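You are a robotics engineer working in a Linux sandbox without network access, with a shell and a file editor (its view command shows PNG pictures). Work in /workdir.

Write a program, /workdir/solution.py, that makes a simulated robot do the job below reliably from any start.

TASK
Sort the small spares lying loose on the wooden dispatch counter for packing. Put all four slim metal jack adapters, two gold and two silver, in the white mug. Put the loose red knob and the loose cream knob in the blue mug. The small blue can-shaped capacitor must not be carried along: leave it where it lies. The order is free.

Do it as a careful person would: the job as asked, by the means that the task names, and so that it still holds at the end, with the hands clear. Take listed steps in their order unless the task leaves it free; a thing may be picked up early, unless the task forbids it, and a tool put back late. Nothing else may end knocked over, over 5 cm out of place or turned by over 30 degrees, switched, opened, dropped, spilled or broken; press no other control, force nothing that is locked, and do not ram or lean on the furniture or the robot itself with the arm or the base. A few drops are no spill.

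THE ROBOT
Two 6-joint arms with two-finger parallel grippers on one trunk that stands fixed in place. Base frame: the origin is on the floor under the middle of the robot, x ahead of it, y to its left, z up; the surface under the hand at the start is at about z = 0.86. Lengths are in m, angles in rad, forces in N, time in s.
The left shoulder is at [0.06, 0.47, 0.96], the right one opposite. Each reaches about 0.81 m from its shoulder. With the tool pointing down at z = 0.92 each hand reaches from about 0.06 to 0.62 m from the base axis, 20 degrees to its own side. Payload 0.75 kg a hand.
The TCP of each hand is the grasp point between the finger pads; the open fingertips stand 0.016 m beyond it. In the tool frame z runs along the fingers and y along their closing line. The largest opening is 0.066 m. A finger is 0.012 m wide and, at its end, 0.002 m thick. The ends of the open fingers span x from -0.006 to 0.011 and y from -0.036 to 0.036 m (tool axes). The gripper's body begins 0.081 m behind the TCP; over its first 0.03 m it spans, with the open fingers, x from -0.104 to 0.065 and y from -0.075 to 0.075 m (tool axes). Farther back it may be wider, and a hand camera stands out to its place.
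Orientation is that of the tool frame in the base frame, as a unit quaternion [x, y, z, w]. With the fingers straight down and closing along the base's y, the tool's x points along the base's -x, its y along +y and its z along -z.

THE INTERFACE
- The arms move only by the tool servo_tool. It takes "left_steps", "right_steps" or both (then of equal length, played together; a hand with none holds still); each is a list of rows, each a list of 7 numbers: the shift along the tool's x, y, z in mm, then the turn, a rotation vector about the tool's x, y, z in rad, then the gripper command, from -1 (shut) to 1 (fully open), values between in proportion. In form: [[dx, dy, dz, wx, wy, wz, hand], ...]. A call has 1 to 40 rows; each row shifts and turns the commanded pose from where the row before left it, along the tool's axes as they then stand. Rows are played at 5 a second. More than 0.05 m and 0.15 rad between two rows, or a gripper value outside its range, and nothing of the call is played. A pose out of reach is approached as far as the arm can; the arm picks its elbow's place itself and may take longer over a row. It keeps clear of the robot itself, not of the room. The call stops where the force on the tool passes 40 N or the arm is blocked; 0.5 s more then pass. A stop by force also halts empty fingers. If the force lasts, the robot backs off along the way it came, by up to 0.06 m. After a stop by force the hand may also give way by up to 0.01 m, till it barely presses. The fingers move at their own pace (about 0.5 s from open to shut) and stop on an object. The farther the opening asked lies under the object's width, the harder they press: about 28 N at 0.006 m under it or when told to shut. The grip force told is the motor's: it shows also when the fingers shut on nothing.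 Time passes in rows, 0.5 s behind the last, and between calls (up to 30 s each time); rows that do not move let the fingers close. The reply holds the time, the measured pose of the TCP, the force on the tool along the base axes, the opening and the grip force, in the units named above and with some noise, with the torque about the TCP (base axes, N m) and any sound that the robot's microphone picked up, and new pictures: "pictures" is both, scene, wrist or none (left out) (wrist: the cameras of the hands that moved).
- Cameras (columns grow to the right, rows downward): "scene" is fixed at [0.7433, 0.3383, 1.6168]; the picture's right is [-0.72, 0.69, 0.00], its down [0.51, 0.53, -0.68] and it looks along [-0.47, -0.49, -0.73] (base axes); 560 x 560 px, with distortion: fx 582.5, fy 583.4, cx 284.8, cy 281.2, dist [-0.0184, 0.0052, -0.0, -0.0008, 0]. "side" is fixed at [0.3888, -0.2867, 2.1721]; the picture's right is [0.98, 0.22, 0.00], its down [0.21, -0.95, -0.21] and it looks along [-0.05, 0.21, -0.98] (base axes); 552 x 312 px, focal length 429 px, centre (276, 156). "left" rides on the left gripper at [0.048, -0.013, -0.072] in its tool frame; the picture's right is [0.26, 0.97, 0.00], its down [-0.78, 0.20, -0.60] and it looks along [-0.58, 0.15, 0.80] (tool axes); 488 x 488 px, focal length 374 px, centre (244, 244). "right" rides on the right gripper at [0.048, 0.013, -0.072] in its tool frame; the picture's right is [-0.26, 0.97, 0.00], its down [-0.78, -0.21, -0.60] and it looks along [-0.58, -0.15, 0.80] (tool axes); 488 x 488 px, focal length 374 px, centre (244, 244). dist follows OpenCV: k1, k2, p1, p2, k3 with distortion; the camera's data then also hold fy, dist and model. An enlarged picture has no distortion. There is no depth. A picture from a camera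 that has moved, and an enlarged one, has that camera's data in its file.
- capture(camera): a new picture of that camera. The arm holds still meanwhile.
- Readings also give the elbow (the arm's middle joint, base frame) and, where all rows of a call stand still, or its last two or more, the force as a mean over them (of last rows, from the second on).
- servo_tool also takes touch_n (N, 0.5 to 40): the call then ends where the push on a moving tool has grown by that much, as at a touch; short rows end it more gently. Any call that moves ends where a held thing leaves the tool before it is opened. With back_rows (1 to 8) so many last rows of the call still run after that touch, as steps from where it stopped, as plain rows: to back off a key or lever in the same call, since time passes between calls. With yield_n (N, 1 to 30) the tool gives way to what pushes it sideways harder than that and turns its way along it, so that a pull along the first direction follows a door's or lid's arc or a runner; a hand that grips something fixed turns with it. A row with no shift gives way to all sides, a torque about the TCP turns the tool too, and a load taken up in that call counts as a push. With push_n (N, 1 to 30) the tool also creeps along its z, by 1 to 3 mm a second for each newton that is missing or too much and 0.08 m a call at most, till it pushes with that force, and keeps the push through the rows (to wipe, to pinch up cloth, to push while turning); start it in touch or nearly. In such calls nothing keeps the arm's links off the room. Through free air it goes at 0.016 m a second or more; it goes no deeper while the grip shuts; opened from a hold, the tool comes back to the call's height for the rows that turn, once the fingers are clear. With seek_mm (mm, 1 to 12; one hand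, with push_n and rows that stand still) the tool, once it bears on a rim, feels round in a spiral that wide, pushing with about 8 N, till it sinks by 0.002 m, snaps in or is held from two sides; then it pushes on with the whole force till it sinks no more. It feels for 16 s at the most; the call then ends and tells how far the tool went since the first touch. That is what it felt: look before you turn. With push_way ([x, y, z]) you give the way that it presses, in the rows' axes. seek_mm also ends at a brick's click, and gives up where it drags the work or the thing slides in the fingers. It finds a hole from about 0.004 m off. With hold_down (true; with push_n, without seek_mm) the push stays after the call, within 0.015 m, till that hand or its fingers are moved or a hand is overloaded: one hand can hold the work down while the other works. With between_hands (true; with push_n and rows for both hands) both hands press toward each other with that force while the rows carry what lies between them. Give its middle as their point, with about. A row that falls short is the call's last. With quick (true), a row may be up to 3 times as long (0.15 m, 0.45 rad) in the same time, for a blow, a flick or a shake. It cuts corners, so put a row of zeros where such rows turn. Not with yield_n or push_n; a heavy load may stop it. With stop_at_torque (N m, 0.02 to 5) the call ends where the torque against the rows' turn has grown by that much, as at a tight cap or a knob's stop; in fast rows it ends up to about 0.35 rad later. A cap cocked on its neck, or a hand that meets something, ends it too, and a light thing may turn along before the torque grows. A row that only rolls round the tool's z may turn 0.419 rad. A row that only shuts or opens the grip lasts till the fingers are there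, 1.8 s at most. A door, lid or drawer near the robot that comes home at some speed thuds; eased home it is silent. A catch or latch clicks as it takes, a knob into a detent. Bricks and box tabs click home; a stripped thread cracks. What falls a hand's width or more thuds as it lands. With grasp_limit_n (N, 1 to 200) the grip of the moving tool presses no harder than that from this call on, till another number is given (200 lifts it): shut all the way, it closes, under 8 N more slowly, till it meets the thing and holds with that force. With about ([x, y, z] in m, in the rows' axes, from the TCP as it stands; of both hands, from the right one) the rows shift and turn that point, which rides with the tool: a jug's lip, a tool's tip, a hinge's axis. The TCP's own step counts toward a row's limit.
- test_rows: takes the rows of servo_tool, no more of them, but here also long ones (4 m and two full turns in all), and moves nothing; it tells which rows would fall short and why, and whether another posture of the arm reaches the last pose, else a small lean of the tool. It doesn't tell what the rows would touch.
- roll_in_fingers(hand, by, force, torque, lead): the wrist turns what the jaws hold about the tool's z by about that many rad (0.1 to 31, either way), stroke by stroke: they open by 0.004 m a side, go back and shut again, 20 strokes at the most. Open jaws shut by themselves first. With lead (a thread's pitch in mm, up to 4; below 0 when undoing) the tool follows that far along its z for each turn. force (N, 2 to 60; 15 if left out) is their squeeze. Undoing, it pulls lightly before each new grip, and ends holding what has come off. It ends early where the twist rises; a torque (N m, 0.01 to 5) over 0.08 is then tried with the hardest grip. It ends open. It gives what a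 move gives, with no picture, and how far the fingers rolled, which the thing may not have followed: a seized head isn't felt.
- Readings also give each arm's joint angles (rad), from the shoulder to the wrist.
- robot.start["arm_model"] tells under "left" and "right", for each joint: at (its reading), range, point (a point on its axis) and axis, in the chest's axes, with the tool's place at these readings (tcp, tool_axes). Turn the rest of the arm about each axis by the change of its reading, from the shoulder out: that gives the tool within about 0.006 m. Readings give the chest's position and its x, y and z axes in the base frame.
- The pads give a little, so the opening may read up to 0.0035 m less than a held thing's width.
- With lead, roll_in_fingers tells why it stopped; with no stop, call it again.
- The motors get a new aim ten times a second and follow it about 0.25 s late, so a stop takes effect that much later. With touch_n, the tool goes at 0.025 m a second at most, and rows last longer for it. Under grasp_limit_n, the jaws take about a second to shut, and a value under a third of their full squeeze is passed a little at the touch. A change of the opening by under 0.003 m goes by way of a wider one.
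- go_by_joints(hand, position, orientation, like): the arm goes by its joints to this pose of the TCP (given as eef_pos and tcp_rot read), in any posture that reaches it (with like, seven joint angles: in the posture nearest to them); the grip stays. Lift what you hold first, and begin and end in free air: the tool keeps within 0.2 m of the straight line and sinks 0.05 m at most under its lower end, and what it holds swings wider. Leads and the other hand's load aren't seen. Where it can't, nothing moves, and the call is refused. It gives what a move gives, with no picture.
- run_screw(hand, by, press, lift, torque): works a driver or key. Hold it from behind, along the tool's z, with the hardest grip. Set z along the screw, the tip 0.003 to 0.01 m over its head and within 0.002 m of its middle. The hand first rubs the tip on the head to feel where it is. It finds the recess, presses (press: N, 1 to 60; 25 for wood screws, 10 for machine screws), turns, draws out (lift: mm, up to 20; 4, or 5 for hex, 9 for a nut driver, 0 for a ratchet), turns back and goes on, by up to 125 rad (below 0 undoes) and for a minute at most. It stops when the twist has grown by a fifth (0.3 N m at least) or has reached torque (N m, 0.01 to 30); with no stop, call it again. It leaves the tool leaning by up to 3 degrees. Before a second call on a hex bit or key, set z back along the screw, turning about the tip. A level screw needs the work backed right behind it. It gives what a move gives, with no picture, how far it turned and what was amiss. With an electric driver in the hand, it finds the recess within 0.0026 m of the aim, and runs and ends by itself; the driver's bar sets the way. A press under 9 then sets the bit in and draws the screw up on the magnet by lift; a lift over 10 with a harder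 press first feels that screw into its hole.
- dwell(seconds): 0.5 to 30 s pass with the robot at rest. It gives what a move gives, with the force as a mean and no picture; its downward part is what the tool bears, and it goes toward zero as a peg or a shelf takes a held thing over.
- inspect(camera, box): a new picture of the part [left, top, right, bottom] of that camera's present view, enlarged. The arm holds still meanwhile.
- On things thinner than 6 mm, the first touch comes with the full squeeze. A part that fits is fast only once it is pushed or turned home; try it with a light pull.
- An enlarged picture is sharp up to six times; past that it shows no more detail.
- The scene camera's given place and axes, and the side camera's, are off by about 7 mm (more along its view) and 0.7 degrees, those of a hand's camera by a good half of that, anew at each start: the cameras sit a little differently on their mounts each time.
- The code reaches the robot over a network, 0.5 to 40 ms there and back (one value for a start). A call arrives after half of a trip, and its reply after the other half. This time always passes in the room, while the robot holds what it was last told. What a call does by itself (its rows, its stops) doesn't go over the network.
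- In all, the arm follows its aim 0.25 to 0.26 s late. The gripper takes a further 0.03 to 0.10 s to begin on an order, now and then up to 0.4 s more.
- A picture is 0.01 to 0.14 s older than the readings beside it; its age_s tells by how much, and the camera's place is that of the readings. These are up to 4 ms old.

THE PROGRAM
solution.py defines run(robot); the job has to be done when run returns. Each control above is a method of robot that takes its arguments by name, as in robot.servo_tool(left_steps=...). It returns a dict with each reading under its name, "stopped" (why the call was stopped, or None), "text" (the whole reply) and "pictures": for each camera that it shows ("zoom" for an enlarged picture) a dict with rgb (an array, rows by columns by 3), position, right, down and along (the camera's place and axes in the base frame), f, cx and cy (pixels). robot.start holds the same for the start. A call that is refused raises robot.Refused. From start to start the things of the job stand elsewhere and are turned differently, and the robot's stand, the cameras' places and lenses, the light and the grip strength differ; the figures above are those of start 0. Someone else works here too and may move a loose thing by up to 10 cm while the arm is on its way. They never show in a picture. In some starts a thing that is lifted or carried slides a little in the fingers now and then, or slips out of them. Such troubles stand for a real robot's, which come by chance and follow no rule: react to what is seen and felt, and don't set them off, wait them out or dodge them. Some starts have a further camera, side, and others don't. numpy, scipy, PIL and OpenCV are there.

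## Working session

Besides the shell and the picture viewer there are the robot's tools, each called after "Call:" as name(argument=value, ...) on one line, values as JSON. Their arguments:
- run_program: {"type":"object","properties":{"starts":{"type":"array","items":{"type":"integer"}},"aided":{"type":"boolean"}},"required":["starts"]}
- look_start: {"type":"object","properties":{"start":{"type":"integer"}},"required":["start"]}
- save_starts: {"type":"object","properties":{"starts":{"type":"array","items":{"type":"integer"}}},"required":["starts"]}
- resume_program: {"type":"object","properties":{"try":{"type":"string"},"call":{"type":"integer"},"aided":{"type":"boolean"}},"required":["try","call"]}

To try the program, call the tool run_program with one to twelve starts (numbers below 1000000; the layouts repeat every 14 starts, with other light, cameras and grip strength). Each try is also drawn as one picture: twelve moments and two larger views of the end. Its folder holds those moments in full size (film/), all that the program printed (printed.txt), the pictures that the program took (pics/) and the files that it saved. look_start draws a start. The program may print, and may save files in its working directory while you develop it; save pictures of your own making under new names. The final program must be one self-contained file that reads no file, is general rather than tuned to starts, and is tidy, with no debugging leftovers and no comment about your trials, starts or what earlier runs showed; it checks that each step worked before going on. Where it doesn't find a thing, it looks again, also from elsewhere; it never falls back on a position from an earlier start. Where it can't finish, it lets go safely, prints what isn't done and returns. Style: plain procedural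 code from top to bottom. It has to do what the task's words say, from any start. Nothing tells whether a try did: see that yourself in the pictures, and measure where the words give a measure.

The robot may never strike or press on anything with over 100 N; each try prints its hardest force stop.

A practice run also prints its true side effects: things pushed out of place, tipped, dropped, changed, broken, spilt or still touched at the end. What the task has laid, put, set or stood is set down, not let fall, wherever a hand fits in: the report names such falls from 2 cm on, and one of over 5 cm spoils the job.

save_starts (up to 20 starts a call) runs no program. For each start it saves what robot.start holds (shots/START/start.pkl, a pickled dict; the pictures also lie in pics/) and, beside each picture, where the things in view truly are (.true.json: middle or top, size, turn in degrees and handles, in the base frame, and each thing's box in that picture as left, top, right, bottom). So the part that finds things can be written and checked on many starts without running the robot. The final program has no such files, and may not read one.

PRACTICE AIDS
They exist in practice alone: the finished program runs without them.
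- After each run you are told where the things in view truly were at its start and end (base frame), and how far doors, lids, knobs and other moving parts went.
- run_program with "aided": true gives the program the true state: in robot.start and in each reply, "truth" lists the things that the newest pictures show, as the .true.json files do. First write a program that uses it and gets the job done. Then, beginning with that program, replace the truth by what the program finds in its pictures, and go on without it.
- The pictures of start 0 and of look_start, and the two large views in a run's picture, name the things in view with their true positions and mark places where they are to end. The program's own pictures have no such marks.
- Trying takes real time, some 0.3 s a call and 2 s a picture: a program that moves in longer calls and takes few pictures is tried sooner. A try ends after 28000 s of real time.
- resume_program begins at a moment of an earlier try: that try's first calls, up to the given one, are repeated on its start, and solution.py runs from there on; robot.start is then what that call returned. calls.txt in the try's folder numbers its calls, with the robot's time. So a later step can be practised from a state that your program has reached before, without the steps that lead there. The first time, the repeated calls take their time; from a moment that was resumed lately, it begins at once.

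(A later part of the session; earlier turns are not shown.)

Call:
run_program(starts=[66,67,68,69,70,71,73,74,75,76,77,78])

```text
start 66: the program did not end by itself; ended at 242 s after 145 calls; force stops 0; side effects: none; picture: runs/009_start66/film.png
truly, at the start (base frame, m): jack adapter middle [0.409, 0.028, 0.866], turned -139.0 degrees; mug middle [0.59, -0.09, 0.907], turned -8.0 degrees; jack adapter middle [0.394, -0.039, 0.866], turned -89.0 degrees; jack adapter middle [0.366, -0.084, 0.866], turned -87.0 degrees; jack adapter middle [0.447, -0.078, 0.866], turned -73.0 degrees; spare knob middle [0.48, 0.049, 0.869], turned 2.0 degrees; mug middle [0.57, 0.079, 0.907], turned 90.0 degrees; spare knob middle [0.503, 0.202, 0.869], turned 123.0 degrees; capacitor middle [0.322, 0.162, 0.869], turned 178.0 degrees; rubber stamp middle [0.41, 0.18, 0.896], turned 90.0 degrees; tape box middle [0.43, -0.335, 0.87], turned 94.0 degrees; ink pad middle [0.41, 0.32, 0.866], turned 93.0 degrees; scale tare button middle [0.584, 0.2, 0.909], slid to -0.0 (shut 0.0, open 0.004)
truly, at the end (base frame, m): jack adapter middle [0.561, -0.086, 0.873], turned -14.0 degrees; mug middle [0.59, -0.09, 0.907], turned -8.0 degrees; jack adapter middle [0.575, -0.087, 0.878], turned -73.0 degrees; jack adapter middle [0.591, -0.068, 0.896], turned -29.0 degrees; jack adapter middle [0.574, -0.1, 0.877], turned 98.0 degrees; spare knob middle [0.572, 0.051, 0.878], turned 119.0 degrees; mug middle [0.57, 0.079, 0.907], turned 90.0 degrees; spare knob middle [0.503, 0.202, 0.869], turned 123.0 degrees; capacitor middle [0.322, 0.162, 0.869], turned 178.0 degrees; rewinder feed reel middle [0.74, -0.04, 1.01], turned to 0.0 degrees (shut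 0.0, open 360.0); dispatch card middle [0.41, 0.6, 0.86], turned 90.0 degrees; ink pad middle [0.41, 0.32, 0.866], turned 93.0 degrees; scale tare button middle [0.584, 0.2, 0.909], slid to -0.0 (shut 0.0, open 0.004); rewinder crank middle [0.736, -0.36, 1.015], turned to 0.0 degrees (shut 0.0, open 360.0); tape box middle [0.43, -0.335, 0.87], turned 94.0 degrees; rubber stamp middle [0.41, 0.18, 0.896], turned 90.0 degrees
truly, parts that move: scale tare button slides from 0 (shut) to 4 (open) mm: -0 at the start, -0 to -0 on the way, -0 at the end; wrapper power switch turns from 0 (shut) to 38 (open) degrees: -0 at the start, -0 to -0 on the way, -0 at the end; printer print button slides from 0 (shut) to 4 (open) mm: -0 at the start, -0 to -0 on the way, -0 at the end; rewinder feed reel turns from 0 (shut) to 360 (open) degrees: 0 at the start, 0 to 0 on the way, 0 at the end; top shirt drawer slides from 0 (shut) to 368 (open) mm: 0 at the start, 0 to 0 on the way, 0 at the end; rewinder crank turns from 0 (shut) to 360 (open) degrees: 0 at the start, 0 to 0 on the way, 0 at the end; shrink wrapper hood turns from 0 (shut) to 70 (open) degrees: -0 at the start, -0 to -0 on the way, -0 at the end

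start 67: the program ran to its end; ended at 355 s after 200 calls; force stops 0; side effects: none; picture: runs/009_start67/film.png
truly, at the start (base frame, m): jack adapter middle [0.343, -0.207, 0.866], turned 90.0 degrees; mug middle [0.566, -0.233, 0.907], turned 7.0 degrees; jack adapter middle [0.419, -0.242, 0.866], turned 81.0 degrees; jack adapter middle [0.431, -0.143, 0.866], turned -160.0 degrees; jack adapter middle [0.341, -0.11, 0.866], turned -55.0 degrees; spare knob middle [0.344, -0.002, 0.869], turned 150.0 degrees; mug middle [0.556, -0.087, 0.907], turned 7.0 degrees; spare knob middle [0.415, 0.012, 0.869], turned -156.0 degrees; capacitor middle [0.332, 0.071, 0.869], turned -24.0 degrees; ink pad middle [0.41, 0.37, 0.866], turned 93.0 degrees; tape box middle [0.43, -0.393, 0.87], turned 94.0 degrees; dispatch card middle [0.41, 0.65, 0.86], turned 90.0 degrees; rubber stamp middle [0.41, 0.23, 0.896], turned 90.0 degrees; scale tare button middle [0.584, 0.25, 0.909], slid to -0.0 (shut 0.0, open 0.004); printer print button middle [0.715, 0.635, 0.974], slid to -0.0 (shut 0.0, open 0.004); parcel scale middle [0.71, 0.35, 0.887], turned -90.0 degrees
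truly, at the end (base frame, m): jack adapter middle [0.547, -0.24, 0.884], turned 75.0 degrees; mug middle [0.566, -0.233, 0.907], turned 7.0 degrees; jack adapter middle [0.551, -0.234, 0.873], turned -105.0 degrees; jack adapter middle [0.545, -0.246, 0.873], turned 76.0 degrees; jack adapter middle [0.555, -0.216, 0.896], turned -1.0 degrees; spare knob middle [0.557, -0.083, 0.876], turned 141.0 degrees; mug middle [0.556, -0.087, 0.907], turned 7.0 degrees; spare knob middle [0.547, -0.103, 0.878], turned 76.0 degrees; capacitor middle [0.332, 0.071, 0.869], turned -24.0 degrees; ink pad middle [0.41, 0.37, 0.866], turned 93.0 degrees; tape box middle [0.43, -0.393, 0.87], turned 94.0 degrees; dispatch card middle [0.41, 0.65, 0.86], turned 90.0 degrees; compact disc case middle [0.43, -0.67, 0.865], turned 100.0 degrees; wrapper power switch middle [0.537, -0.56, 0.899], turned to -0.0 degrees (shut 0.0, open 38.0); wrapper seal button middle [0.546, -0.62, 0.903], slid to -0.0 (shut 0.0, open 0.004); rubber stamp middle [0.41, 0.23, 0.896], turned 90.0 degrees
truly, parts that move: scale tare button slides from 0 (shut) to 4 (open) mm: -0 at the start, -0 to -0 on the way, -0 at the end; printer print button slides from 0 (shut) to 4 (open) mm: -0 at the start, -0 to -0 on the way, -0 at the end; wrapper seal button slides from 0 (shut) to 4 (open) mm: -0 at the start, -0 to -0 on the way, -0 at the end; rewinder feed reel turns from 0 (shut) to 360 (open) degrees: 0 at the start, 0 to 0 on the way, 0 at the end; top label drawer slides from 0 (shut) to 368 (open) mm: 0 at the start, 0 to 0 on the way, 0 at the end; rewinder crank turns from 0 (shut) to 360 (open) degrees: 0 at the start, 0 to 0 on the way, 0 at the end; shrink wrapper hood turns from 0 (shut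) to 70 (open) degrees: -0 at the start, -0 to -0 on the way, -0 at the end; wrapper power switch turns from 0 (shut) to 38 (open) degrees: -0 at the start, -0 to -0 on the way, -0 at the end

start 68: the program ran to its end; ended at 362 s after 202 calls; force stops 0; side effects: none; picture: runs/009_start68/film.png
truly, at the start (base frame, m): jack adapter middle [0.506, -0.11, 0.866], turned -179.0 degrees; mug middle [0.57, -0.23, 0.907], turned -90.0 degrees; jack adapter middle [0.345, -0.227, 0.866], turned 68.0 degrees; jack adapter middle [0.428, -0.181, 0.866], turned 106.0 degrees; jack adapter middle [0.356, -0.022, 0.866], turned -46.0 degrees; spare knob middle [0.428, -0.012, 0.869], turned 25.0 degrees; mug middle [0.553, 0.032, 0.907], turned 95.0 degrees; spare knob middle [0.468, 0.062, 0.869], turned -137.0 degrees; capacitor middle [0.36, 0.038, 0.869], turned 118.0 degrees; ink pad middle [0.41, 0.37, 0.866], turned 93.0 degrees; dispatch card middle [0.41, 0.65, 0.86], turned 90.0 degrees; rubber stamp middle [0.41, 0.23, 0.896], turned 90.0 degrees; scale tare button middle [0.584, 0.25, 0.909], slid to -0.0 (shut 0.0, open 0.004); tape box middle [0.43, -0.408, 0.87], turned 94.0 degrees; printer print button middle [0.715, 0.635, 0.974], slid to -0.0 (shut 0.0, open 0.004); parcel scale middle [0.71, 0.35, 0.887], turned -90.0 degrees
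truly, at the end (base frame, m): jack adapter middle [0.577, -0.222, 0.873], turned -51.0 degrees; mug middle [0.57, -0.229, 0.907], turned -90.0 degrees; jack adapter middle [0.566, -0.214, 0.874], turned -76.0 degrees; jack adapter middle [0.562, -0.202, 0.873], turned -56.0 degrees; jack adapter middle [0.567, -0.202, 0.886], turned -85.0 degrees; spare knob middle [0.569, 0.002, 0.878], turned 59.0 degrees; mug middle [0.553, 0.032, 0.907], turned 95.0 degrees; spare knob middle [0.545, 0.001, 0.878], turned -90.0 degrees; capacitor middle [0.36, 0.038, 0.869], turned 118.0 degrees; tape box middle [0.43, -0.408, 0.87], turned 94.0 degrees; ink pad middle [0.41, 0.37, 0.866], turned 93.0 degrees; compact disc case middle [0.43, -0.67, 0.865], turned 100.0 degrees; wrapper power switch middle [0.537, -0.56, 0.899], turned to -0.0 degrees (shut 0.0, open 38.0); wrapper seal button middle [0.546, -0.62, 0.903], slid to -0.0 (shut 0.0, open 0.004); rubber stamp middle [0.41, 0.23, 0.896], turned 90.0 degrees; scale tare button middle [0.584, 0.25, 0.909], slid to -0.0 (shut 0.0, open 0.004)
truly, parts that move: scale tare button slides from 0 (shut) to 4 (open) mm: -0 at the start, -0 to -0 on the way, -0 at the end; printer print button slides from 0 (shut) to 4 (open) mm: -0 at the start, -0 to -0 on the way, -0 at the end; wrapper power switch turns from 0 (shut) to 38 (open) degrees: -0 at the start, -0 to -0 on the way, -0 at the end; wrapper seal button slides from 0 (shut) to 4 (open) mm: -0 at the start, -0 to -0 on the way, -0 at the end; rewinder feed reel turns from 0 (shut) to 360 (open) degrees: 0 at the start, 0 to 0 on the way, 0 at the end; top shirt drawer slides from 0 (shut) to 368 (open) mm: 0 at the start, 0 to 0 on the way, 0 at the end; rewinder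 crank turns from 0 (shut) to 360 (open) degrees: 0 at the start, 0 to 0 on the way, 0 at the end; shrink wrapper hood turns from 0 (shut) to 70 (open) degrees: -0 at the start, -0 to -0 on the way, -0 at the end

start 69: the program ran to its end; ended at 411 s after 222 calls; force stops 0; side effects: none; picture: runs/009_start69/film.png
truly, at the start (base frame, m): jack adapter middle [0.366, -0.191, 0.866], turned -87.0 degrees; mug middle [0.583, -0.215, 0.907], turned -51.0 degrees; jack adapter middle [0.533, -0.33, 0.866], turned 31.0 degrees; jack adapter middle [0.425, -0.26, 0.866], turned 86.0 degrees; jack adapter middle [0.383, -0.038, 0.866], turned -137.0 degrees; spare knob middle [0.462, -0.172, 0.869], turned -14.0 degrees; mug middle [0.582, -0.038, 0.907], turned 71.0 degrees; spare knob middle [0.447, 0.112, 0.869], turned 144.0 degrees; capacitor middle [0.396, -0.1, 0.869], turned 87.0 degrees; ink pad middle [0.41, 0.37, 0.866], turned 93.0 degrees; dispatch card middle [0.41, 0.65, 0.86], turned 90.0 degrees; rubber stamp middle [0.41, 0.23, 0.896], turned 90.0 degrees; scale tare button middle [0.584, 0.25, 0.909], slid to -0.0 (shut 0.0, open 0.004); printer print button middle [0.715, 0.635, 0.974], slid to -0.0 (shut 0.0, open 0.004); tape box middle [0.43, -0.468, 0.87], turned 94.0 degrees; parcel scale middle [0.71, 0.35, 0.887], turned -90.0 degrees
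truly, at the end (base frame, m): jack adapter middle [0.601, -0.299, 0.873], turned -36.0 degrees; mug middle [0.604, -0.309, 0.907], turned -55.0 degrees; jack adapter middle [0.585, -0.303, 0.878], turned -111.0 degrees; jack adapter middle [0.593, -0.303, 0.887], turned 62.0 degrees; jack adapter middle [0.593, -0.287, 0.885], turned -104.0 degrees; spare knob middle [0.558, -0.055, 0.878], turned -111.0 degrees; mug middle [0.582, -0.038, 0.907], turned 71.0 degrees; spare knob middle [0.579, -0.074, 0.878], turned 30.0 degrees; capacitor middle [0.396, -0.1, 0.869], turned 87.0 degrees; tape box middle [0.43, -0.468, 0.87], turned 94.0 degrees; ink pad middle [0.41, 0.37, 0.866], turned 93.0 degrees; dispatch card middle [0.41, 0.65, 0.86], turned 90.0 degrees; compact disc case middle [0.43, -0.67, 0.865], turned 100.0 degrees; wrapper power switch middle [0.537, -0.56, 0.899], turned to -0.0 degrees (shut 0.0, open 38.0); wrapper seal button middle [0.546, -0.62, 0.903], slid to -0.0 (shut 0.0, open 0.004); rubber stamp middle [0.41, 0.23, 0.896], turned 90.0 degrees
truly, parts that move: scale tare button slides from 0 (shut) to 4 (open) mm: -0 at the start, -0 to -0 on the way, -0 at the end; printer print button slides from 0 (shut) to 4 (open) mm: -0 at the start, -0 to -0 on the way, -0 at the end; wrapper power switch turns from 0 (shut) to 38 (open) degrees: -0 at the start, -0 to -0 on the way, -0 at the end; wrapper seal button slides from 0 (shut) to 4 (open) mm: -0 at the start, -0 to -0 on the way, -0 at the end; rewinder feed reel turns from 0 (shut) to 360 (open) degrees: 0 at the start, 0 to 0 on the way, 0 at the end; rewinder crank turns from 0 (shut) to 360 (open) degrees: 0 at the start, 0 to 0 on the way, 0 at the end; shrink wrapper hood turns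 from 0 (shut) to 70 (open) degrees: -0 at the start, -0 to -0 on the way, -0 at the end; top shirt drawer slides from 0 (shut) to 368 (open) mm: 0 at the start, 0 to 0 on the way, 0 at the end

start 70: the program ran to its end; ended at 421 s after 232 calls; force stops 0; side effects: none; picture: runs/009_start70/film.png
truly, at the start (base frame, m): jack adapter middle [0.43, -0.134, 0.866], turned -72.0 degrees; mug middle [0.584, -0.12, 0.907], turned 27.0 degrees; jack adapter middle [0.49, -0.082, 0.866], turned 175.0 degrees; jack adapter middle [0.343, -0.263, 0.866], turned -100.0 degrees; jack adapter middle [0.33, -0.041, 0.866], turned 46.0 degrees; spare knob middle [0.459, 0.014, 0.869], turned -90.0 degrees; mug middle [0.58, 0.047, 0.907], turned -45.0 degrees; spare knob middle [0.428, 0.113, 0.869], turned -27.0 degrees; capacitor middle [0.365, 0.083, 0.869], turned 17.0 degrees; ink pad middle [0.41, 0.37, 0.866], turned 93.0 degrees; dispatch card middle [0.41, 0.65, 0.86], turned 90.0 degrees; rubber stamp middle [0.41, 0.23, 0.896], turned 90.0 degrees; tape box middle [0.43, -0.388, 0.87], turned 94.0 degrees; scale tare button middle [0.584, 0.25, 0.909], slid to -0.0 (shut 0.0, open 0.004); printer print button middle [0.715, 0.635, 0.974], slid to -0.0 (shut 0.0, open 0.004); parcel scale middle [0.71, 0.35, 0.887], turned -90.0 degrees
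truly, at the end (base frame, m): jack adapter middle [0.569, -0.127, 0.873], turned 99.0 degrees; mug middle [0.584, -0.12, 0.907], turned 27.0 degrees; jack adapter middle [0.566, -0.14, 0.873], turned -95.0 degrees; jack adapter middle [0.578, -0.117, 0.882], turned -157.0 degrees; jack adapter middle [0.571, -0.136, 0.886], turned 42.0 degrees; spare knob middle [0.594, 0.139, 0.876], turned -82.0 degrees; mug middle [0.597, 0.124, 0.907], turned -47.0 degrees; spare knob middle [0.572, 0.12, 0.878], turned -59.0 degrees; capacitor middle [0.365, 0.083, 0.869], turned 17.0 degrees; tape box middle [0.43, -0.388, 0.87], turned 94.0 degrees; ink pad middle [0.41, 0.37, 0.866], turned 93.0 degrees; dispatch card middle [0.41, 0.65, 0.86], turned 90.0 degrees; compact disc case middle [0.43, -0.67, 0.865], turned 100.0 degrees; wrapper power switch middle [0.537, -0.56, 0.899], turned to -0.0 degrees (shut 0.0, open 38.0); wrapper seal button middle [0.546, -0.62, 0.903], slid to -0.0 (shut 0.0, open 0.004); rubber stamp middle [0.41, 0.23, 0.896], turned 90.0 degrees
truly, parts that move: scale tare button slides from 0 (shut) to 4 (open) mm: -0 at the start, -0 to -0 on the way, -0 at the end; printer print button slides from 0 (shut) to 4 (open) mm: -0 at the start, -0 to -0 on the way, -0 at the end; wrapper power switch turns from 0 (shut) to 38 (open) degrees: -0 at the start, -0 to -0 on the way, -0 at the end; top label drawer slides from 0 (shut) to 368 (open) mm: 0 at the start, 0 to 0 on the way, 0 at the end; rewinder feed reel turns from 0 (shut) to 360 (open) degrees: 0 at the start, 0 to 0 on the way, 0 at the end; top shirt drawer slides from 0 (shut) to 368 (open) mm: 0 at the start, 0 to 0 on the way, 0 at the end; rewinder crank turns from 0 (shut)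 to 360 (open) degrees: 0 at the start, 0 to 0 on the way, 0 at the end; shrink wrapper hood turns from 0 (shut) to 70 (open) degrees: -0 at the start, -0 to -0 on the way, -0 at the end

start 71: the program ran to its end; ended at 373 s after 210 calls; force stops 0; side effects: none; picture: runs/009_start71/film.png
truly, at the start (base frame, m): jack adapter middle [0.479, -0.24, 0.866], turned -1.0 degrees; mug middle [0.579, -0.242, 0.907], turned 31.0 degrees; jack adapter middle [0.467, -0.321, 0.866], turned -76.0 degrees; jack adapter middle [0.41, -0.247, 0.866], turned 121.0 degrees; jack adapter middle [0.343, -0.184, 0.866], turned 140.0 degrees; spare knob middle [0.377, 0.003, 0.869], turned 51.0 degrees; mug middle [0.556, -0.08, 0.907], turned -45.0 degrees; spare knob middle [0.559, 0.045, 0.869], turned -57.0 degrees; capacitor middle [0.436, -0.086, 0.869], turned 137.0 degrees; ink pad middle [0.41, 0.37, 0.866], turned 93.0 degrees; dispatch card middle [0.41, 0.65, 0.86], turned 90.0 degrees; rubber stamp middle [0.41, 0.23, 0.896], turned 90.0 degrees; tape box middle [0.43, -0.464, 0.87], turned 94.0 degrees; scale tare button middle [0.584, 0.25, 0.909], slid to -0.0 (shut 0.0, open 0.004)
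truly, at the end (base frame, m): jack adapter middle [0.575, -0.257, 0.873], turned -27.0 degrees; mug middle [0.579, -0.242, 0.907], turned 31.0 degrees; jack adapter middle [0.565, -0.249, 0.874], turned -26.0 degrees; jack adapter middle [0.552, -0.249, 0.873], turned -14.0 degrees; jack adapter middle [0.563, -0.246, 0.886], turned -36.0 degrees; spare knob middle [0.547, -0.062, 0.876], turned 36.0 degrees; mug middle [0.556, -0.08, 0.907], turned -45.0 degrees; spare knob middle [0.523, -0.068, 0.883], turned -96.0 degrees; capacitor middle [0.436, -0.086, 0.869], turned 137.0 degrees; tape box middle [0.43, -0.464, 0.87], turned 94.0 degrees; ink pad middle [0.41, 0.37, 0.866], turned 93.0 degrees; compact disc case middle [0.43, -0.67, 0.865], turned 100.0 degrees; wrapper power switch middle [0.537, -0.56, 0.899], turned to -0.0 degrees (shut 0.0, open 38.0); wrapper seal button middle [0.546, -0.62, 0.903], slid to -0.0 (shut 0.0, open 0.004); rubber stamp middle [0.41, 0.23, 0.896], turned 90.0 degrees; scale tare button middle [0.584, 0.25, 0.909], slid to -0.0 (shut 0.0, open 0.004)
truly, parts that move: scale tare button slides from 0 (shut) to 4 (open) mm: -0 at the start, -0 to -0 on the way, -0 at the end; wrapper power switch turns from 0 (shut) to 38 (open) degrees: -0 at the start, -0 to -0 on the way, -0 at the end; wrapper seal button slides from 0 (shut) to 4 (open) mm: -0 at the start, -0 to -0 on the way, -0 at the end; rewinder feed reel turns from 0 (shut) to 360 (open) degrees: 0 at the start, 0 to 0 on the way, 0 at the end; rewinder crank turns from 0 (shut) to 360 (open) degrees: 0 at the start, 0 to 0 on the way, 0 at the end; shrink wrapper hood turns from 0 (shut) to 70 (open) degrees: -0 at the start, -0 to -0 on the way, -0 at the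 end; top label drawer slides from 0 (shut) to 368 (open) mm: 0 at the start, 0 to 0 on the way, 0 at the end; mailer cupboard door turns from 0 (shut) to 105 (open) degrees: 0 at the start, 0 to 0 on the way, 0 at the end

start 73: the program ran to its end; ended at 336 s after 185 calls; force stops 0; side effects: none; picture: runs/009_start73/film.png
truly, at the start (base frame, m): jack adapter middle [0.349, -0.144, 0.866], turned 41.0 degrees; mug middle [0.57, -0.25, 0.907], turned 96.0 degrees; jack adapter middle [0.35, -0.295, 0.866], turned 107.0 degrees; jack adapter middle [0.353, -0.226, 0.866], turned 90.0 degrees; jack adapter middle [0.397, -0.061, 0.866], turned 135.0 degrees; spare knob middle [0.436, -0.201, 0.869], turned -14.0 degrees; mug middle [0.576, -0.068, 0.907], turned 2.0 degrees; spare knob middle [0.464, -0.028, 0.869], turned 54.0 degrees; capacitor middle [0.368, 0.014, 0.869], turned 97.0 degrees; ink pad middle [0.41, 0.37, 0.866], turned 93.0 degrees; dispatch card middle [0.41, 0.65, 0.86], turned 90.0 degrees; rubber stamp middle [0.41, 0.23, 0.896], turned 90.0 degrees; tape box middle [0.43, -0.426, 0.87], turned 94.0 degrees; scale tare button middle [0.584, 0.25, 0.909], slid to -0.0 (shut 0.0, open 0.004)
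truly, at the end (base frame, m): jack adapter middle [0.572, -0.275, 0.873], turned -86.0 degrees; mug middle [0.57, -0.25, 0.907], turned 97.0 degrees; jack adapter middle [0.566, -0.283, 0.884], turned 84.0 degrees; jack adapter middle [0.574, -0.273, 0.886], turned -95.0 degrees; jack adapter middle [0.568, -0.258, 0.873], turned -74.0 degrees; spare knob middle [0.565, -0.079, 0.878], turned -120.0 degrees; mug middle [0.576, -0.068, 0.907], turned 2.0 degrees; spare knob middle [0.57, -0.054, 0.876], turned 77.0 degrees; capacitor middle [0.368, 0.014, 0.869], turned 97.0 degrees; tape box middle [0.43, -0.426, 0.87], turned 94.0 degrees; ink pad middle [0.41, 0.37, 0.866], turned 93.0 degrees; dispatch card middle [0.41, 0.65, 0.86], turned 90.0 degrees; compact disc case middle [0.43, -0.67, 0.865], turned 100.0 degrees; wrapper power switch middle [0.537, -0.56, 0.899], turned to -0.0 degrees (shut 0.0, open 38.0); wrapper seal button middle [0.546, -0.62, 0.903], slid to -0.0 (shut 0.0, open 0.004); rubber stamp middle [0.41, 0.23, 0.896], turned 90.0 degrees
truly, parts that move: scale tare button slides from 0 (shut) to 4 (open) mm: -0 at the start, -0 to -0 on the way, -0 at the end; wrapper seal button slides from 0 (shut) to 4 (open) mm: -0 at the start, -0 to -0 on the way, -0 at the end; rewinder feed reel turns from 0 (shut) to 360 (open) degrees: 0 at the start, 0 to 0 on the way, 0 at the end; top label drawer slides from 0 (shut) to 368 (open) mm: 0 at the start, 0 to 0 on the way, 0 at the end; rewinder crank turns from 0 (shut) to 360 (open) degrees: 0 at the start, 0 to 0 on the way, 0 at the end; shrink wrapper hood turns from 0 (shut) to 70 (open) degrees: -0 at the start, -0 to -0 on the way, -0 at the end; mailer cupboard door turns from 0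 (shut) to 105 (open) degrees: 0 at the start, 0 to 0 on the way, 0 at the end; top shirt drawer slides from 0 (shut) to 368 (open) mm: 0 at the start, 0 to 0 on the way, 0 at the end

start 74: the program did not end by itself; ended at 138 s after 75 calls; force stops 0; side effects: none; picture: runs/009_start74/film.png
truly, at the start (base frame, m): jack adapter middle [0.453, -0.157, 0.866], turned 29.0 degrees; mug middle [0.571, -0.243, 0.907], turned 0.0 degrees; jack adapter middle [0.395, -0.163, 0.866], turned -17.0 degrees; jack adapter middle [0.468, -0.214, 0.866], turned 69.0 degrees; jack adapter middle [0.331, -0.245, 0.866], turned -171.0 degrees; spare knob middle [0.347, -0.088, 0.869], turned 49.0 degrees; mug middle [0.573, 0.047, 0.907], turned -35.0 degrees; spare knob middle [0.467, 0.091, 0.869], turned -129.0 degrees; capacitor middle [0.34, 0.078, 0.869], turned 159.0 degrees; ink pad middle [0.41, 0.37, 0.866], turned 93.0 degrees; dispatch card middle [0.41, 0.65, 0.86], turned 90.0 degrees; rubber stamp middle [0.41, 0.23, 0.896], turned 90.0 degrees; tape box middle [0.43, -0.453, 0.87], turned 94.0 degrees; scale tare button middle [0.584, 0.25, 0.909], slid to -0.0 (shut 0.0, open 0.004)
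truly, at the end (base frame, m): jack adapter middle [0.561, -0.234, 0.879], turned -116.0 degrees; mug middle [0.571, -0.243, 0.907], turned 0.0 degrees; jack adapter middle [0.395, -0.163, 0.866], turned -17.0 degrees; jack adapter middle [0.555, -0.245, 0.873], turned -95.0 degrees; jack adapter middle [0.331, -0.245, 0.866], turned -171.0 degrees; spare knob middle [0.347, -0.088, 0.869], turned 49.0 degrees; mug middle [0.573, 0.047, 0.907], turned -35.0 degrees; spare knob middle [0.467, 0.091, 0.869], turned -129.0 degrees; capacitor middle [0.34, 0.078, 0.869], turned 159.0 degrees; rewinder crank middle [0.736, -0.31, 1.015], turned to 0.0 degrees (shut 0.0, open 360.0); ink pad middle [0.41, 0.37, 0.866], turned 93.0 degrees; dispatch card middle [0.41, 0.65, 0.86], turned 90.0 degrees; tape box middle [0.43, -0.453, 0.87], turned 94.0 degrees; rewinder feed reel middle [0.74, 0.01, 1.01], turned to 0.0 degrees (shut 0.0, open 360.0); rubber stamp middle [0.41, 0.23, 0.896], turned 90.0 degrees; top shirt drawer middle [0.509, 0.557, 0.707], slid to 0.0 (shut 0.0, open 0.368)
truly, parts that move: scale tare button slides from 0 (shut) to 4 (open) mm: -0 at the start, -0 to -0 on the way, -0 at the end; wrapper power switch turns from 0 (shut) to 38 (open) degrees: -0 at the start, -0 to -0 on the way, -0 at the end; wrapper seal button slides from 0 (shut) to 4 (open) mm: -0 at the start, -0 to -0 on the way, -0 at the end; rewinder feed reel turns from 0 (shut) to 360 (open) degrees: 0 at the start, 0 to 0 on the way, 0 at the end; rewinder crank turns from 0 (shut) to 360 (open) degrees: 0 at the start, 0 to 0 on the way, 0 at the end; shrink wrapper hood turns from 0 (shut) to 70 (open) degrees: -0 at the start, -0 to -0 on the way, -0 at the end; top shirt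 drawer slides from 0 (shut) to 368 (open) mm: 0 at the start, 0 to 0 on the way, 0 at the end

start 75: the program ran to its end; ended at 349 s after 194 calls; force stops 1, the hardest at 40 N; side effects: none; picture: runs/009_start75/film.png
truly, at the start (base frame, m): jack adapter middle [0.373, -0.196, 0.866], turned 119.0 degrees; mug middle [0.57, -0.293, 0.907], turned -90.0 degrees; jack adapter middle [0.42, -0.301, 0.866], turned 61.0 degrees; jack adapter middle [0.336, -0.286, 0.866], turned 144.0 degrees; jack adapter middle [0.394, -0.07, 0.866], turned 33.0 degrees; spare knob middle [0.444, -0.157, 0.869], turned -60.0 degrees; mug middle [0.565, 0.031, 0.907], turned 147.0 degrees; spare knob middle [0.424, 0.099, 0.869], turned -147.0 degrees; capacitor middle [0.4, 0.01, 0.869], turned 30.0 degrees; ink pad middle [0.41, 0.37, 0.866], turned 93.0 degrees; dispatch card middle [0.41, 0.65, 0.86], turned 90.0 degrees; rubber stamp middle [0.41, 0.23, 0.896], turned 90.0 degrees; tape box middle [0.43, -0.472, 0.87], turned 94.0 degrees; scale tare button middle [0.584, 0.25, 0.909], slid to -0.0 (shut 0.0, open 0.004); printer print button middle [0.715, 0.635, 0.974], slid to -0.0 (shut 0.0, open 0.004); parcel scale middle [0.71, 0.35, 0.887], turned -90.0 degrees
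truly, at the end (base frame, m): jack adapter middle [0.567, -0.287, 0.873], turned -81.0 degrees; mug middle [0.57, -0.293, 0.907], turned -90.0 degrees; jack adapter middle [0.571, -0.275, 0.876], turned 128.0 degrees; jack adapter middle [0.561, -0.266, 0.875], turned -49.0 degrees; jack adapter middle [0.57, -0.267, 0.886], turned -74.0 degrees; spare knob middle [0.586, 0.017, 0.876], turned -39.0 degrees; mug middle [0.565, 0.031, 0.907], turned 147.0 degrees; spare knob middle [0.564, 0.025, 0.876], turned -172.0 degrees; capacitor middle [0.4, 0.01, 0.869], turned 30.0 degrees; tape box middle [0.43, -0.472, 0.87], turned 94.0 degrees; ink pad middle [0.41, 0.37, 0.866], turned 93.0 degrees; dispatch card middle [0.41, 0.65, 0.86], turned 90.0 degrees; compact disc case middle [0.43, -0.67, 0.865], turned 100.0 degrees; wrapper power switch middle [0.537, -0.56, 0.899], turned to -0.0 degrees (shut 0.0, open 38.0); rubber stamp middle [0.41, 0.23, 0.896], turned 90.0 degrees; wrapper seal button middle [0.546, -0.62, 0.903], slid to -0.0 (shut 0.0, open 0.004)
truly, parts that move: scale tare button slides from 0 (shut) to 4 (open) mm: -0 at the start, -0 to -0 on the way, -0 at the end; printer print button slides from 0 (shut) to 4 (open) mm: -0 at the start, -0 to -0 on the way, -0 at the end; wrapper power switch turns from 0 (shut) to 38 (open) degrees: -0 at the start, -0 to -0 on the way, -0 at the end; wrapper seal button slides from 0 (shut) to 4 (open) mm: -0 at the start, -0 to -0 on the way, -0 at the end; rewinder feed reel turns from 0 (shut) to 360 (open) degrees: 0 at the start, 0 to 0 on the way, 0 at the end; rewinder crank turns from 0 (shut) to 360 (open) degrees: 0 at the start, 0 to 0 on the way, 0 at the end; shrink wrapper hood turns from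 0 (shut) to 70 (open) degrees: -0 at the start, -0 to -0 on the way, -0 at the end; top shirt drawer slides from 0 (shut) to 368 (open) mm: 0 at the start, 0 to 0 on the way, 0 at the end

start 76: the program ran to its end; ended at 418 s after 242 calls; force stops 0; side effects: none; picture: runs/009_start76/film.png
truly, at the start (base frame, m): jack adapter middle [0.471, -0.192, 0.866], turned -25.0 degrees; mug middle [0.554, -0.213, 0.907], turned 105.0 degrees; jack adapter middle [0.361, -0.33, 0.866], turned -18.0 degrees; jack adapter middle [0.334, -0.234, 0.866], turned -178.0 degrees; jack adapter middle [0.384, -0.103, 0.866], turned 166.0 degrees; spare knob middle [0.475, -0.04, 0.869], turned -40.0 degrees; mug middle [0.576, -0.052, 0.907], turned -38.0 degrees; spare knob middle [0.428, 0.124, 0.869], turned -115.0 degrees; capacitor middle [0.42, 0.033, 0.869], turned 113.0 degrees; ink pad middle [0.41, 0.37, 0.866], turned 93.0 degrees; dispatch card middle [0.41, 0.65, 0.86], turned 90.0 degrees; rubber stamp middle [0.41, 0.23, 0.896], turned 90.0 degrees; scale tare button middle [0.584, 0.25, 0.909], slid to -0.0 (shut 0.0, open 0.004); printer print button middle [0.715, 0.635, 0.974], slid to -0.0 (shut 0.0, open 0.004); tape box middle [0.43, -0.479, 0.87], turned 94.0 degrees; parcel scale middle [0.71, 0.35, 0.887], turned -90.0 degrees
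truly, at the end (base frame, m): jack adapter middle [0.559, -0.237, 0.873], turned -89.0 degrees; mug middle [0.554, -0.213, 0.907], turned 105.0 degrees; jack adapter middle [0.557, -0.22, 0.873], turned -87.0 degrees; jack adapter middle [0.549, -0.233, 0.88], turned 28.0 degrees; jack adapter middle [0.561, -0.232, 0.885], turned 4.0 degrees; spare knob middle [0.557, -0.059, 0.876], turned -23.0 degrees; mug middle [0.576, -0.052, 0.907], turned -38.0 degrees; spare knob middle [0.572, -0.024, 0.876], turned 146.0 degrees; capacitor middle [0.42, 0.033, 0.869], turned 113.0 degrees; tape box middle [0.43, -0.479, 0.87], turned 94.0 degrees; ink pad middle [0.41, 0.37, 0.866], turned 93.0 degrees; dispatch card middle [0.41, 0.65, 0.86], turned 90.0 degrees; compact disc case middle [0.43, -0.67, 0.865], turned 100.0 degrees; wrapper power switch middle [0.537, -0.56, 0.899], turned to -0.0 degrees (shut 0.0, open 38.0); wrapper seal button middle [0.546, -0.62, 0.903], slid to -0.0 (shut 0.0, open 0.004); rubber stamp middle [0.41, 0.23, 0.896], turned 90.0 degrees
truly, parts that move: scale tare button slides from 0 (shut) to 4 (open) mm: -0 at the start, -0 to -0 on the way, -0 at the end; printer print button slides from 0 (shut) to 4 (open) mm: -0 at the start, -0 to -0 on the way, -0 at the end; wrapper power switch turns from 0 (shut) to 38 (open) degrees: -0 at the start, -0 to -0 on the way, -0 at the end; wrapper seal button slides from 0 (shut) to 4 (open) mm: -0 at the start, -0 to -0 on the way, -0 at the end; rewinder feed reel turns from 0 (shut) to 360 (open) degrees: 0 at the start, 0 to 0 on the way, 0 at the end; rewinder crank turns from 0 (shut) to 360 (open) degrees: 0 at the start, 0 to 0 on the way, 0 at the end; shrink wrapper hood turns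 from 0 (shut) to 70 (open) degrees: -0 at the start, -0 to -0 on the way, -0 at the end; top shirt drawer slides from 0 (shut) to 368 (open) mm: 0 at the start, 0 to 0 on the way, 0 at the end

start 77: the program ran to its end; ended at 397 s after 221 calls; force stops 0; side effects: none; picture: runs/009_start77/film.png
truly, at the start (base frame, m): jack adapter middle [0.54, -0.124, 0.866], turned -61.0 degrees; mug middle [0.62, -0.19, 0.907], turned -90.0 degrees; jack adapter middle [0.455, -0.155, 0.866], turned -112.0 degrees; jack adapter middle [0.388, -0.158, 0.866], turned 144.0 degrees; jack adapter middle [0.379, -0.031, 0.866], turned 160.0 degrees; spare knob middle [0.437, 0.117, 0.869], turned 122.0 degrees; mug middle [0.547, -0.007, 0.907], turned -8.0 degrees; spare knob middle [0.38, 0.121, 0.869], turned 175.0 degrees; capacitor middle [0.442, -0.006, 0.869], turned -37.0 degrees; rubber stamp middle [0.46, 0.18, 0.896], turned 90.0 degrees; tape box middle [0.48, -0.369, 0.87], turned 94.0 degrees; ink pad middle [0.46, 0.32, 0.866], turned 93.0 degrees; scale tare button middle [0.634, 0.2, 0.909], slid to -0.0 (shut 0.0, open 0.004)
truly, at the end (base frame, m): jack adapter middle [0.561, -0.187, 0.873], turned 160.0 degrees; mug middle [0.554, -0.2, 0.907], turned -92.0 degrees; jack adapter middle [0.561, -0.17, 0.886], turned -95.0 degrees; jack adapter middle [0.552, -0.179, 0.873], turned -23.0 degrees; jack adapter middle [0.551, -0.192, 0.889], turned -149.0 degrees; spare knob middle [0.551, -0.002, 0.878], turned 55.0 degrees; mug middle [0.547, -0.007, 0.907], turned -8.0 degrees; spare knob middle [0.522, -0.009, 0.876], turned 38.0 degrees; capacitor middle [0.442, -0.006, 0.869], turned -37.0 degrees; dispatch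 card middle [0.46, 0.6, 0.86], turned 90.0 degrees; tape box middle [0.48, -0.369, 0.87], turned 94.0 degrees; ink pad middle [0.46, 0.32, 0.866], turned 93.0 degrees; compact disc case middle [0.48, -0.72, 0.865], turned 100.0 degrees; wrapper power switch middle [0.587, -0.61, 0.899], turned to -0.0 degrees (shut 0.0, open 38.0); wrapper seal button middle [0.596, -0.67, 0.903], slid to -0.0 (shut 0.0, open 0.004); rubber stamp middle [0.46, 0.18, 0.896], turned 90.0 degrees
truly, parts that move: scale tare button slides from 0 (shut) to 4 (open) mm: -0 at the start, -0 to -0 on the way, -0 at the end; rewinder feed reel turns from 0 (shut) to 360 (open) degrees: 0 at the start, 0 to 0 on the way, 0 at the end; top shirt drawer slides from 0 (shut) to 368 (open) mm: 0 at the start, 0 to 0 on the way, 0 at the end; rewinder crank turns from 0 (shut) to 360 (open) degrees: 0 at the start, 0 to 0 on the way, 0 at the end; shrink wrapper hood turns from 0 (shut) to 70 (open) degrees: -0 at the start, -0 to -0 on the way, -0 at the end; mailer cupboard door turns from 0 (shut) to 105 (open) degrees: 0 at the start, 0 to 0 on the way, 0 at the end; wrapper power switch turns from 0 (shut) to 38 (open) degrees: -0 at the start, -0 to -0 on the way, -0 at the end; wrapper seal button slides from 0 (shut) to 4 (open) mm: -0 at the start, -0 to -0 on the way, -0 at the end

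start 78: the program ran to its end; ended at 330 s after 191 calls; force stops 0; side effects: none; picture: runs/009_start78/film.png
truly, at the start (base frame, m): jack adapter middle [0.579, -0.041, 0.866], turned 29.0 degrees; mug middle [0.613, -0.168, 0.907], turned -90.0 degrees; jack adapter middle [0.507, -0.125, 0.866], turned 177.0 degrees; jack adapter middle [0.34, -0.114, 0.866], turned -9.0 degrees; jack adapter middle [0.397, -0.013, 0.866], turned -114.0 degrees; spare knob middle [0.486, -0.055, 0.869], turned 163.0 degrees; mug middle [0.613, 0.068, 0.907], turned 90.0 degrees; spare knob middle [0.471, 0.113, 0.869], turned -141.0 degrees; capacitor middle [0.326, 0.14, 0.869], turned 178.0 degrees; rubber stamp middle [0.41, 0.23, 0.896], turned 90.0 degrees; tape box middle [0.473, -0.347, 0.87], turned 94.0 degrees; scale tare button middle [0.584, 0.25, 0.909], slid to -0.0 (shut 0.0, open 0.004); ink pad middle [0.41, 0.37, 0.866], turned 93.0 degrees
truly, at the end (base frame, m): jack adapter middle [0.619, -0.159, 0.873], turned -55.0 degrees; mug middle [0.613, -0.168, 0.907], turned -90.0 degrees; jack adapter middle [0.608, -0.162, 0.882], turned -85.0 degrees; jack adapter middle [0.609, -0.144, 0.873], turned 125.0 degrees; jack adapter middle [0.61, -0.15, 0.885], turned -61.0 degrees; spare knob middle [0.622, 0.042, 0.876], turned -175.0 degrees; mug middle [0.613, 0.068, 0.907], turned 90.0 degrees; spare knob middle [0.598, 0.058, 0.878], turned 172.0 degrees; capacitor middle [0.326, 0.14, 0.869], turned 178.0 degrees; ink pad middle [0.41, 0.37, 0.866], turned 93.0 degrees; dispatch card middle [0.41, 0.65, 0.86], turned 90.0 degrees; compact disc case middle [0.43, -0.67, 0.865], turned 100.0 degrees; tape box middle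 [0.473, -0.347, 0.87], turned 94.0 degrees; wrapper power switch middle [0.537, -0.56, 0.899], turned to -0.0 degrees (shut 0.0, open 38.0); wrapper seal button middle [0.546, -0.62, 0.903], slid to -0.0 (shut 0.0, open 0.004); rubber stamp middle [0.41, 0.23, 0.896], turned 90.0 degrees
truly, parts that move: scale tare button slides from 0 (shut) to 4 (open) mm: -0 at the start, -0 to -0 on the way, -0 at the end; wrapper power switch turns from 0 (shut) to 38 (open) degrees: -0 at the start, -0 to -0 on the way, -0 at the end; printer print button slides from 0 (shut) to 4 (open) mm: -0 at the start, -0 to -0 on the way, -0 at the end; rewinder feed reel turns from 0 (shut) to 360 (open) degrees: 0 at the start, 0 to 0 on the way, 0 at the end; top shirt drawer slides from 0 (shut) to 368 (open) mm: 0 at the start, 0 to 0 on the way, 0 at the end; rewinder crank turns from 0 (shut) to 360 (open) degrees: 0 at the start, 0 to 0 on the way, 0 at the end; shrink wrapper hood turns from 0 (shut) to 70 (open) degrees: -0 at the start, -0 to -0 on the way, -0 at the end; wrapper seal button slides from 0 (shut) to 4 (open) mm: -0 at the start, -0 to -0 on the way, -0 at the end
```

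```bash
cd /workdir; for s in 66 74; do echo == $s; ls runs/009_start$s; cat runs/009_start$s/printed.txt | tail -20; tail -3 runs/009_start$s/calls.txt | cut -c1-300; tail -4 runs/009_start$s/dev.txt; done; free -m; dmesg 2>/dev/null | tail -5
```

```text
== 66
cal.pkl
calls.txt
film
film.png
pics
printed.txt
solution.py
143 237.2 s servo_tool
144 242.1 s servo_tool
145 242.1 s capture
== 74
cal.pkl
calls.txt
film
film.png
pics
printed.txt
solution.py
73 132.9 s servo_tool
74 137.8 s servo_tool
75 137.8 s capture
               total        used        free      shared  buff/cache   available
Mem:            3984         344        3626          13         236        3639
Swap:              0           0           0tail: cannot open 'runs/009_start66/dev.txt' for reading: No such file or directory
tail: cannot open 'runs/009_start74/dev.txt' for reading: No such file or directory
```

```bash
cd /workdir; for s in 67 68 69 70 71 73 75 76 77 78; do echo "== $s"; grep -E "TEXT|False|\(None|release None|links|find_spares|real" runs/009_start$s/dev.txt | grep -v "name" | cut -c1-200; grep -A1 inside runs/009_start$s/dev.txt | grep check_mug | sed 's/.*check_mug//; s/array//' | tr -d ' \n'; echo; done
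```

```text
== 67
[30 t=48.4] calibrate links 84 marks 4173 miss 0.33
[30 t=48.4] find_spares gold(438,-155,110)0.90 silver(408,-238,-10)0.82 silver(355,-101,-145)0.79 red(344,0,0)0.78 cream(415,15,0)0.77 gold(333,-206,0)0.73
[199 t=347.5] find_spares 
[200 t=354.8] real 1009 cpu 38
(([3.,-1.,0.]),0.99)(([3.,-1.,0.]),0.97)(([0.,-3.,0.]),0.76)(([-1.,2.,0.]),0.74)(([0.,2.,0.]),0.88)(([3.,-1.,0.]),0.99)
== 68
[30 t=49.2] calibrate links 82 marks 3957 miss 0.30
[30 t=49.2] find_spares gold(503,-127,90)0.86 gold(411,-187,14)0.85 red(426,-13,0)0.81 cream(465,61,0)0.77 silver(330,-223,-24)0.72 silver(364,-14,-135)0.69 silver(724,249,180)0.45
[201 t=354.3] find_spares silver(724,246,180)0.49
[202 t=361.8] real 1065 cpu 38
(([1.,1.,0.]),0.55)(([3.,-1.,0.]),0.99)(([1.,-2.,0.]),0.79)(([1.,-1.,0.]),0.75)(([3.,-1.,0.]),0.99)(([2.,2.,0.]),0.58)
== 69
[30 t=49.2] calibrate links 84 marks 4137 miss 0.36
[30 t=49.2] find_spares gold(415,-253,-5)0.81 silver(531,-311,-59)0.81 gold(385,-185,-175)0.81 red(465,-164,0)0.79 cream(447,119,0)0.75 silver(395,-44,130)0.73
[32 t=61.6] check_mug (None, 0.24)
[62 t=112.9] find_spares gold(385,-184,-175)0.81 red(465,-164,0)0.78 silver(531,-312,-59)0.76 gold(415,-253,-5)0.76 silver(397,-44,135)0.76 cream(447,120,0)0.74
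[221 t=404.3] find_spares 
[222 t=411.2] real 1241 cpu 41
(([-3.,-2.,0.]),0.69)(([-1.,0.,0.]),0.82)(([0.,3.,0.]),0.66)(([3.,-1.,0.]),0.96)(([2.,-1.,0.]),0.97)(([-1.,0.,0.]),0.75)
== 70
[30 t=49.1] calibrate links 79 marks 3875 miss 0.30
[30 t=49.1] find_spares red(463,16,0)0.84 gold(449,-128,-160)0.83 silver(494,-97,85)0.82 cream(432,115,0)0.77 gold(363,-265,170)0.75 silver(327,-32,-45)0.61
[33 t=67.9] check_mug (None, 0.51)
[62 t=117.6] find_spares red(463,16,0)0.84 silver(494,-97,85)0.84 gold(448,-128,-160)0.83 gold(363,-265,170)0.74 cream(432,115,0)0.74 silver(326,-31,-45)0.65 silver(724,249,180)0.46
[231 t=413.8] find_spares 
[232 t=420.7] real 1134 cpu 43
(([2.,-1.,0.]),0.97)(([1.,-1.,0.]),0.97)(([-3.,-3.,0.]),0.67)(([-2.,-1.,0.]),0.85)(([2.,-1.,0.]),0.98)(([-2.,-3.,0.]),0.73)
== 71
[30 t=50.1] calibrate links 85 marks 4243 miss 0.26
[30 t=50.1] find_spares gold(392,-254,29)0.85 gold(474,-224,-90)0.85 red(372,4,0)0.82 silver(476,-320,-170)0.79 cream(554,46,0)0.77 silver(328,-196,50)0.77
[120 t=201.8] plan_move cream(554,46,0)0.77 left grasp [ 23  -8 -19] release None
[209 t=365.2] find_spares 
[210 t=372.6] real 1094 cpu 39
(([1.,1.,0.]),0.98)(([-1.,2.,0.]),0.51)(([0.,0.,0.]),0.82)(([-1.,-5.,0.]),0.53)(([1.,1.,0.]),1.0)(([0.,0.,0.]),0.83)
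== 73
[30 t=48.4] calibrate links 85 marks 4186 miss 0.34
[30 t=48.4] find_spares gold(347,-128,-50)0.86 silver(393,-66,45)0.82 silver(346,-296,20)0.79 cream(469,-20,0)0.79 gold(346,-221,0)0.79 red(443,-195,0)0.76
[184 t=328.5] find_spares 
[185 t=335.7] real 1026 cpu 37
(([-5.,-3.,0.]),0.47)(([-1.,0.,0.]),1.0)(([1.,-3.,0.]),0.95)(([-1.,1.,0.]),0.88)(([0.,-3.,0.]),0.98)(([-1.,1.,0.]),0.86)
== 75
[30 t=49.0] calibrate links 84 marks 4053 miss 0.29
[30 t=49.0] find_spares gold(366,-197,29)0.83 gold(336,-292,55)0.83 silver(417,-288,-30)0.80 silver(389,-51,-55)0.79 red(449,-148,0)0.77 cream(423,108,0)0.77
[83 t=146.4]    TEXT ['stopped in row 1 (right hand): the force on the tool passed its limit at 40 N (the readings are from after the stop); the commanded pose is now the measured one']
[193 t=341.7] find_spares 
[194 t=349.2] real 1130 cpu 37
(([0.,-3.,0.]),0.91)(([-1.,0.,0.]),1.0)(([-1.,-1.,0.]),1.0)(([-3.,-1.,0.]),0.67)(([2.,-1.,0.]),0.66)(([3.,-2.,0.]),0.7)
== 76
[30 t=49.1] calibrate links 82 marks 3832 miss 0.32
[30 t=49.1] find_spares gold(471,-175,-114)0.88 silver(361,-315,-109)0.86 gold(328,-248,90)0.83 silver(374,-114,75)0.81 red(468,-35,0)0.81 cream(419,129,0)0.79
[129 t=216.4]    TEXT ['stopped in row 10 (right hand): the held thing left the tool; the commanded pose is now the measured one']
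[131 t=218.9] pick_up (False, 0.0383)
[161 t=269.6] find_spares red(410,-54,0)0.81 cream(420,129,0)0.74 silver(694,261,0)0.49
[241 t=410.5] find_spares 
[242 t=417.9] real 1189 cpu 44
(([-5.,-2.,0.]),0.67)(([-6.,-2.,0.]),0.6)(([-3.,-1.,0.]),0.99)(([-2.,-1.,0.]),0.98)(([-3.,-3.,0.]),0.84)(([-3.,-3.,0.]),0.82)
== 77
[30 t=49.2] calibrate links 75 marks 3689 miss 0.25
[30 t=49.2] find_spares gold(380,-165,55)0.89 red(433,122,0)0.84 gold(552,-110,-149)0.83 silver(470,-155,160)0.79 silver(373,-40,70)0.79 cream(377,126,0)0.72
[32 t=61.3] check_mug (None, 0.55)
[62 t=112.2] find_spares gold(552,-110,-149)0.89 gold(379,-166,55)0.89 silver(470,-155,160)0.82 silver(373,-40,70)0.82 red(434,122,0)0.81 cream(377,126,0)0.71
[220 t=389.8] find_spares 
[221 t=396.9] real 1229 cpu 42
(([0.,0.,0.]),1.0)(([0.,1.,0.]),1.0)(([-2.,-3.,0.]),0.77)(([1.,-1.,0.]),0.96)(([1.,2.,0.]),0.54)(([2.,2.,0.]),0.68)
== 78
[30 t=49.0] calibrate links 86 marks 4320 miss 0.31
[30 t=49.0] find_spares gold(343,-103,-100)0.88 gold(572,-33,-59)0.84 silver(506,-145,85)0.82 silver(412,-24,155)0.80 red(486,-59,0)0.79 cream(471,110,0)0.77
[190 t=322.1] find_spares 
[191 t=329.8] real 1096 cpu 44
(([-1.,-1.,0.]),0.72)(([0.,0.,0.]),1.0)(([2.,-1.,0.]),0.98)(([0.,0.,0.]),0.57)(([0.,0.,0.]),0.61)(([-1.,0.,0.]),0.56)
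```

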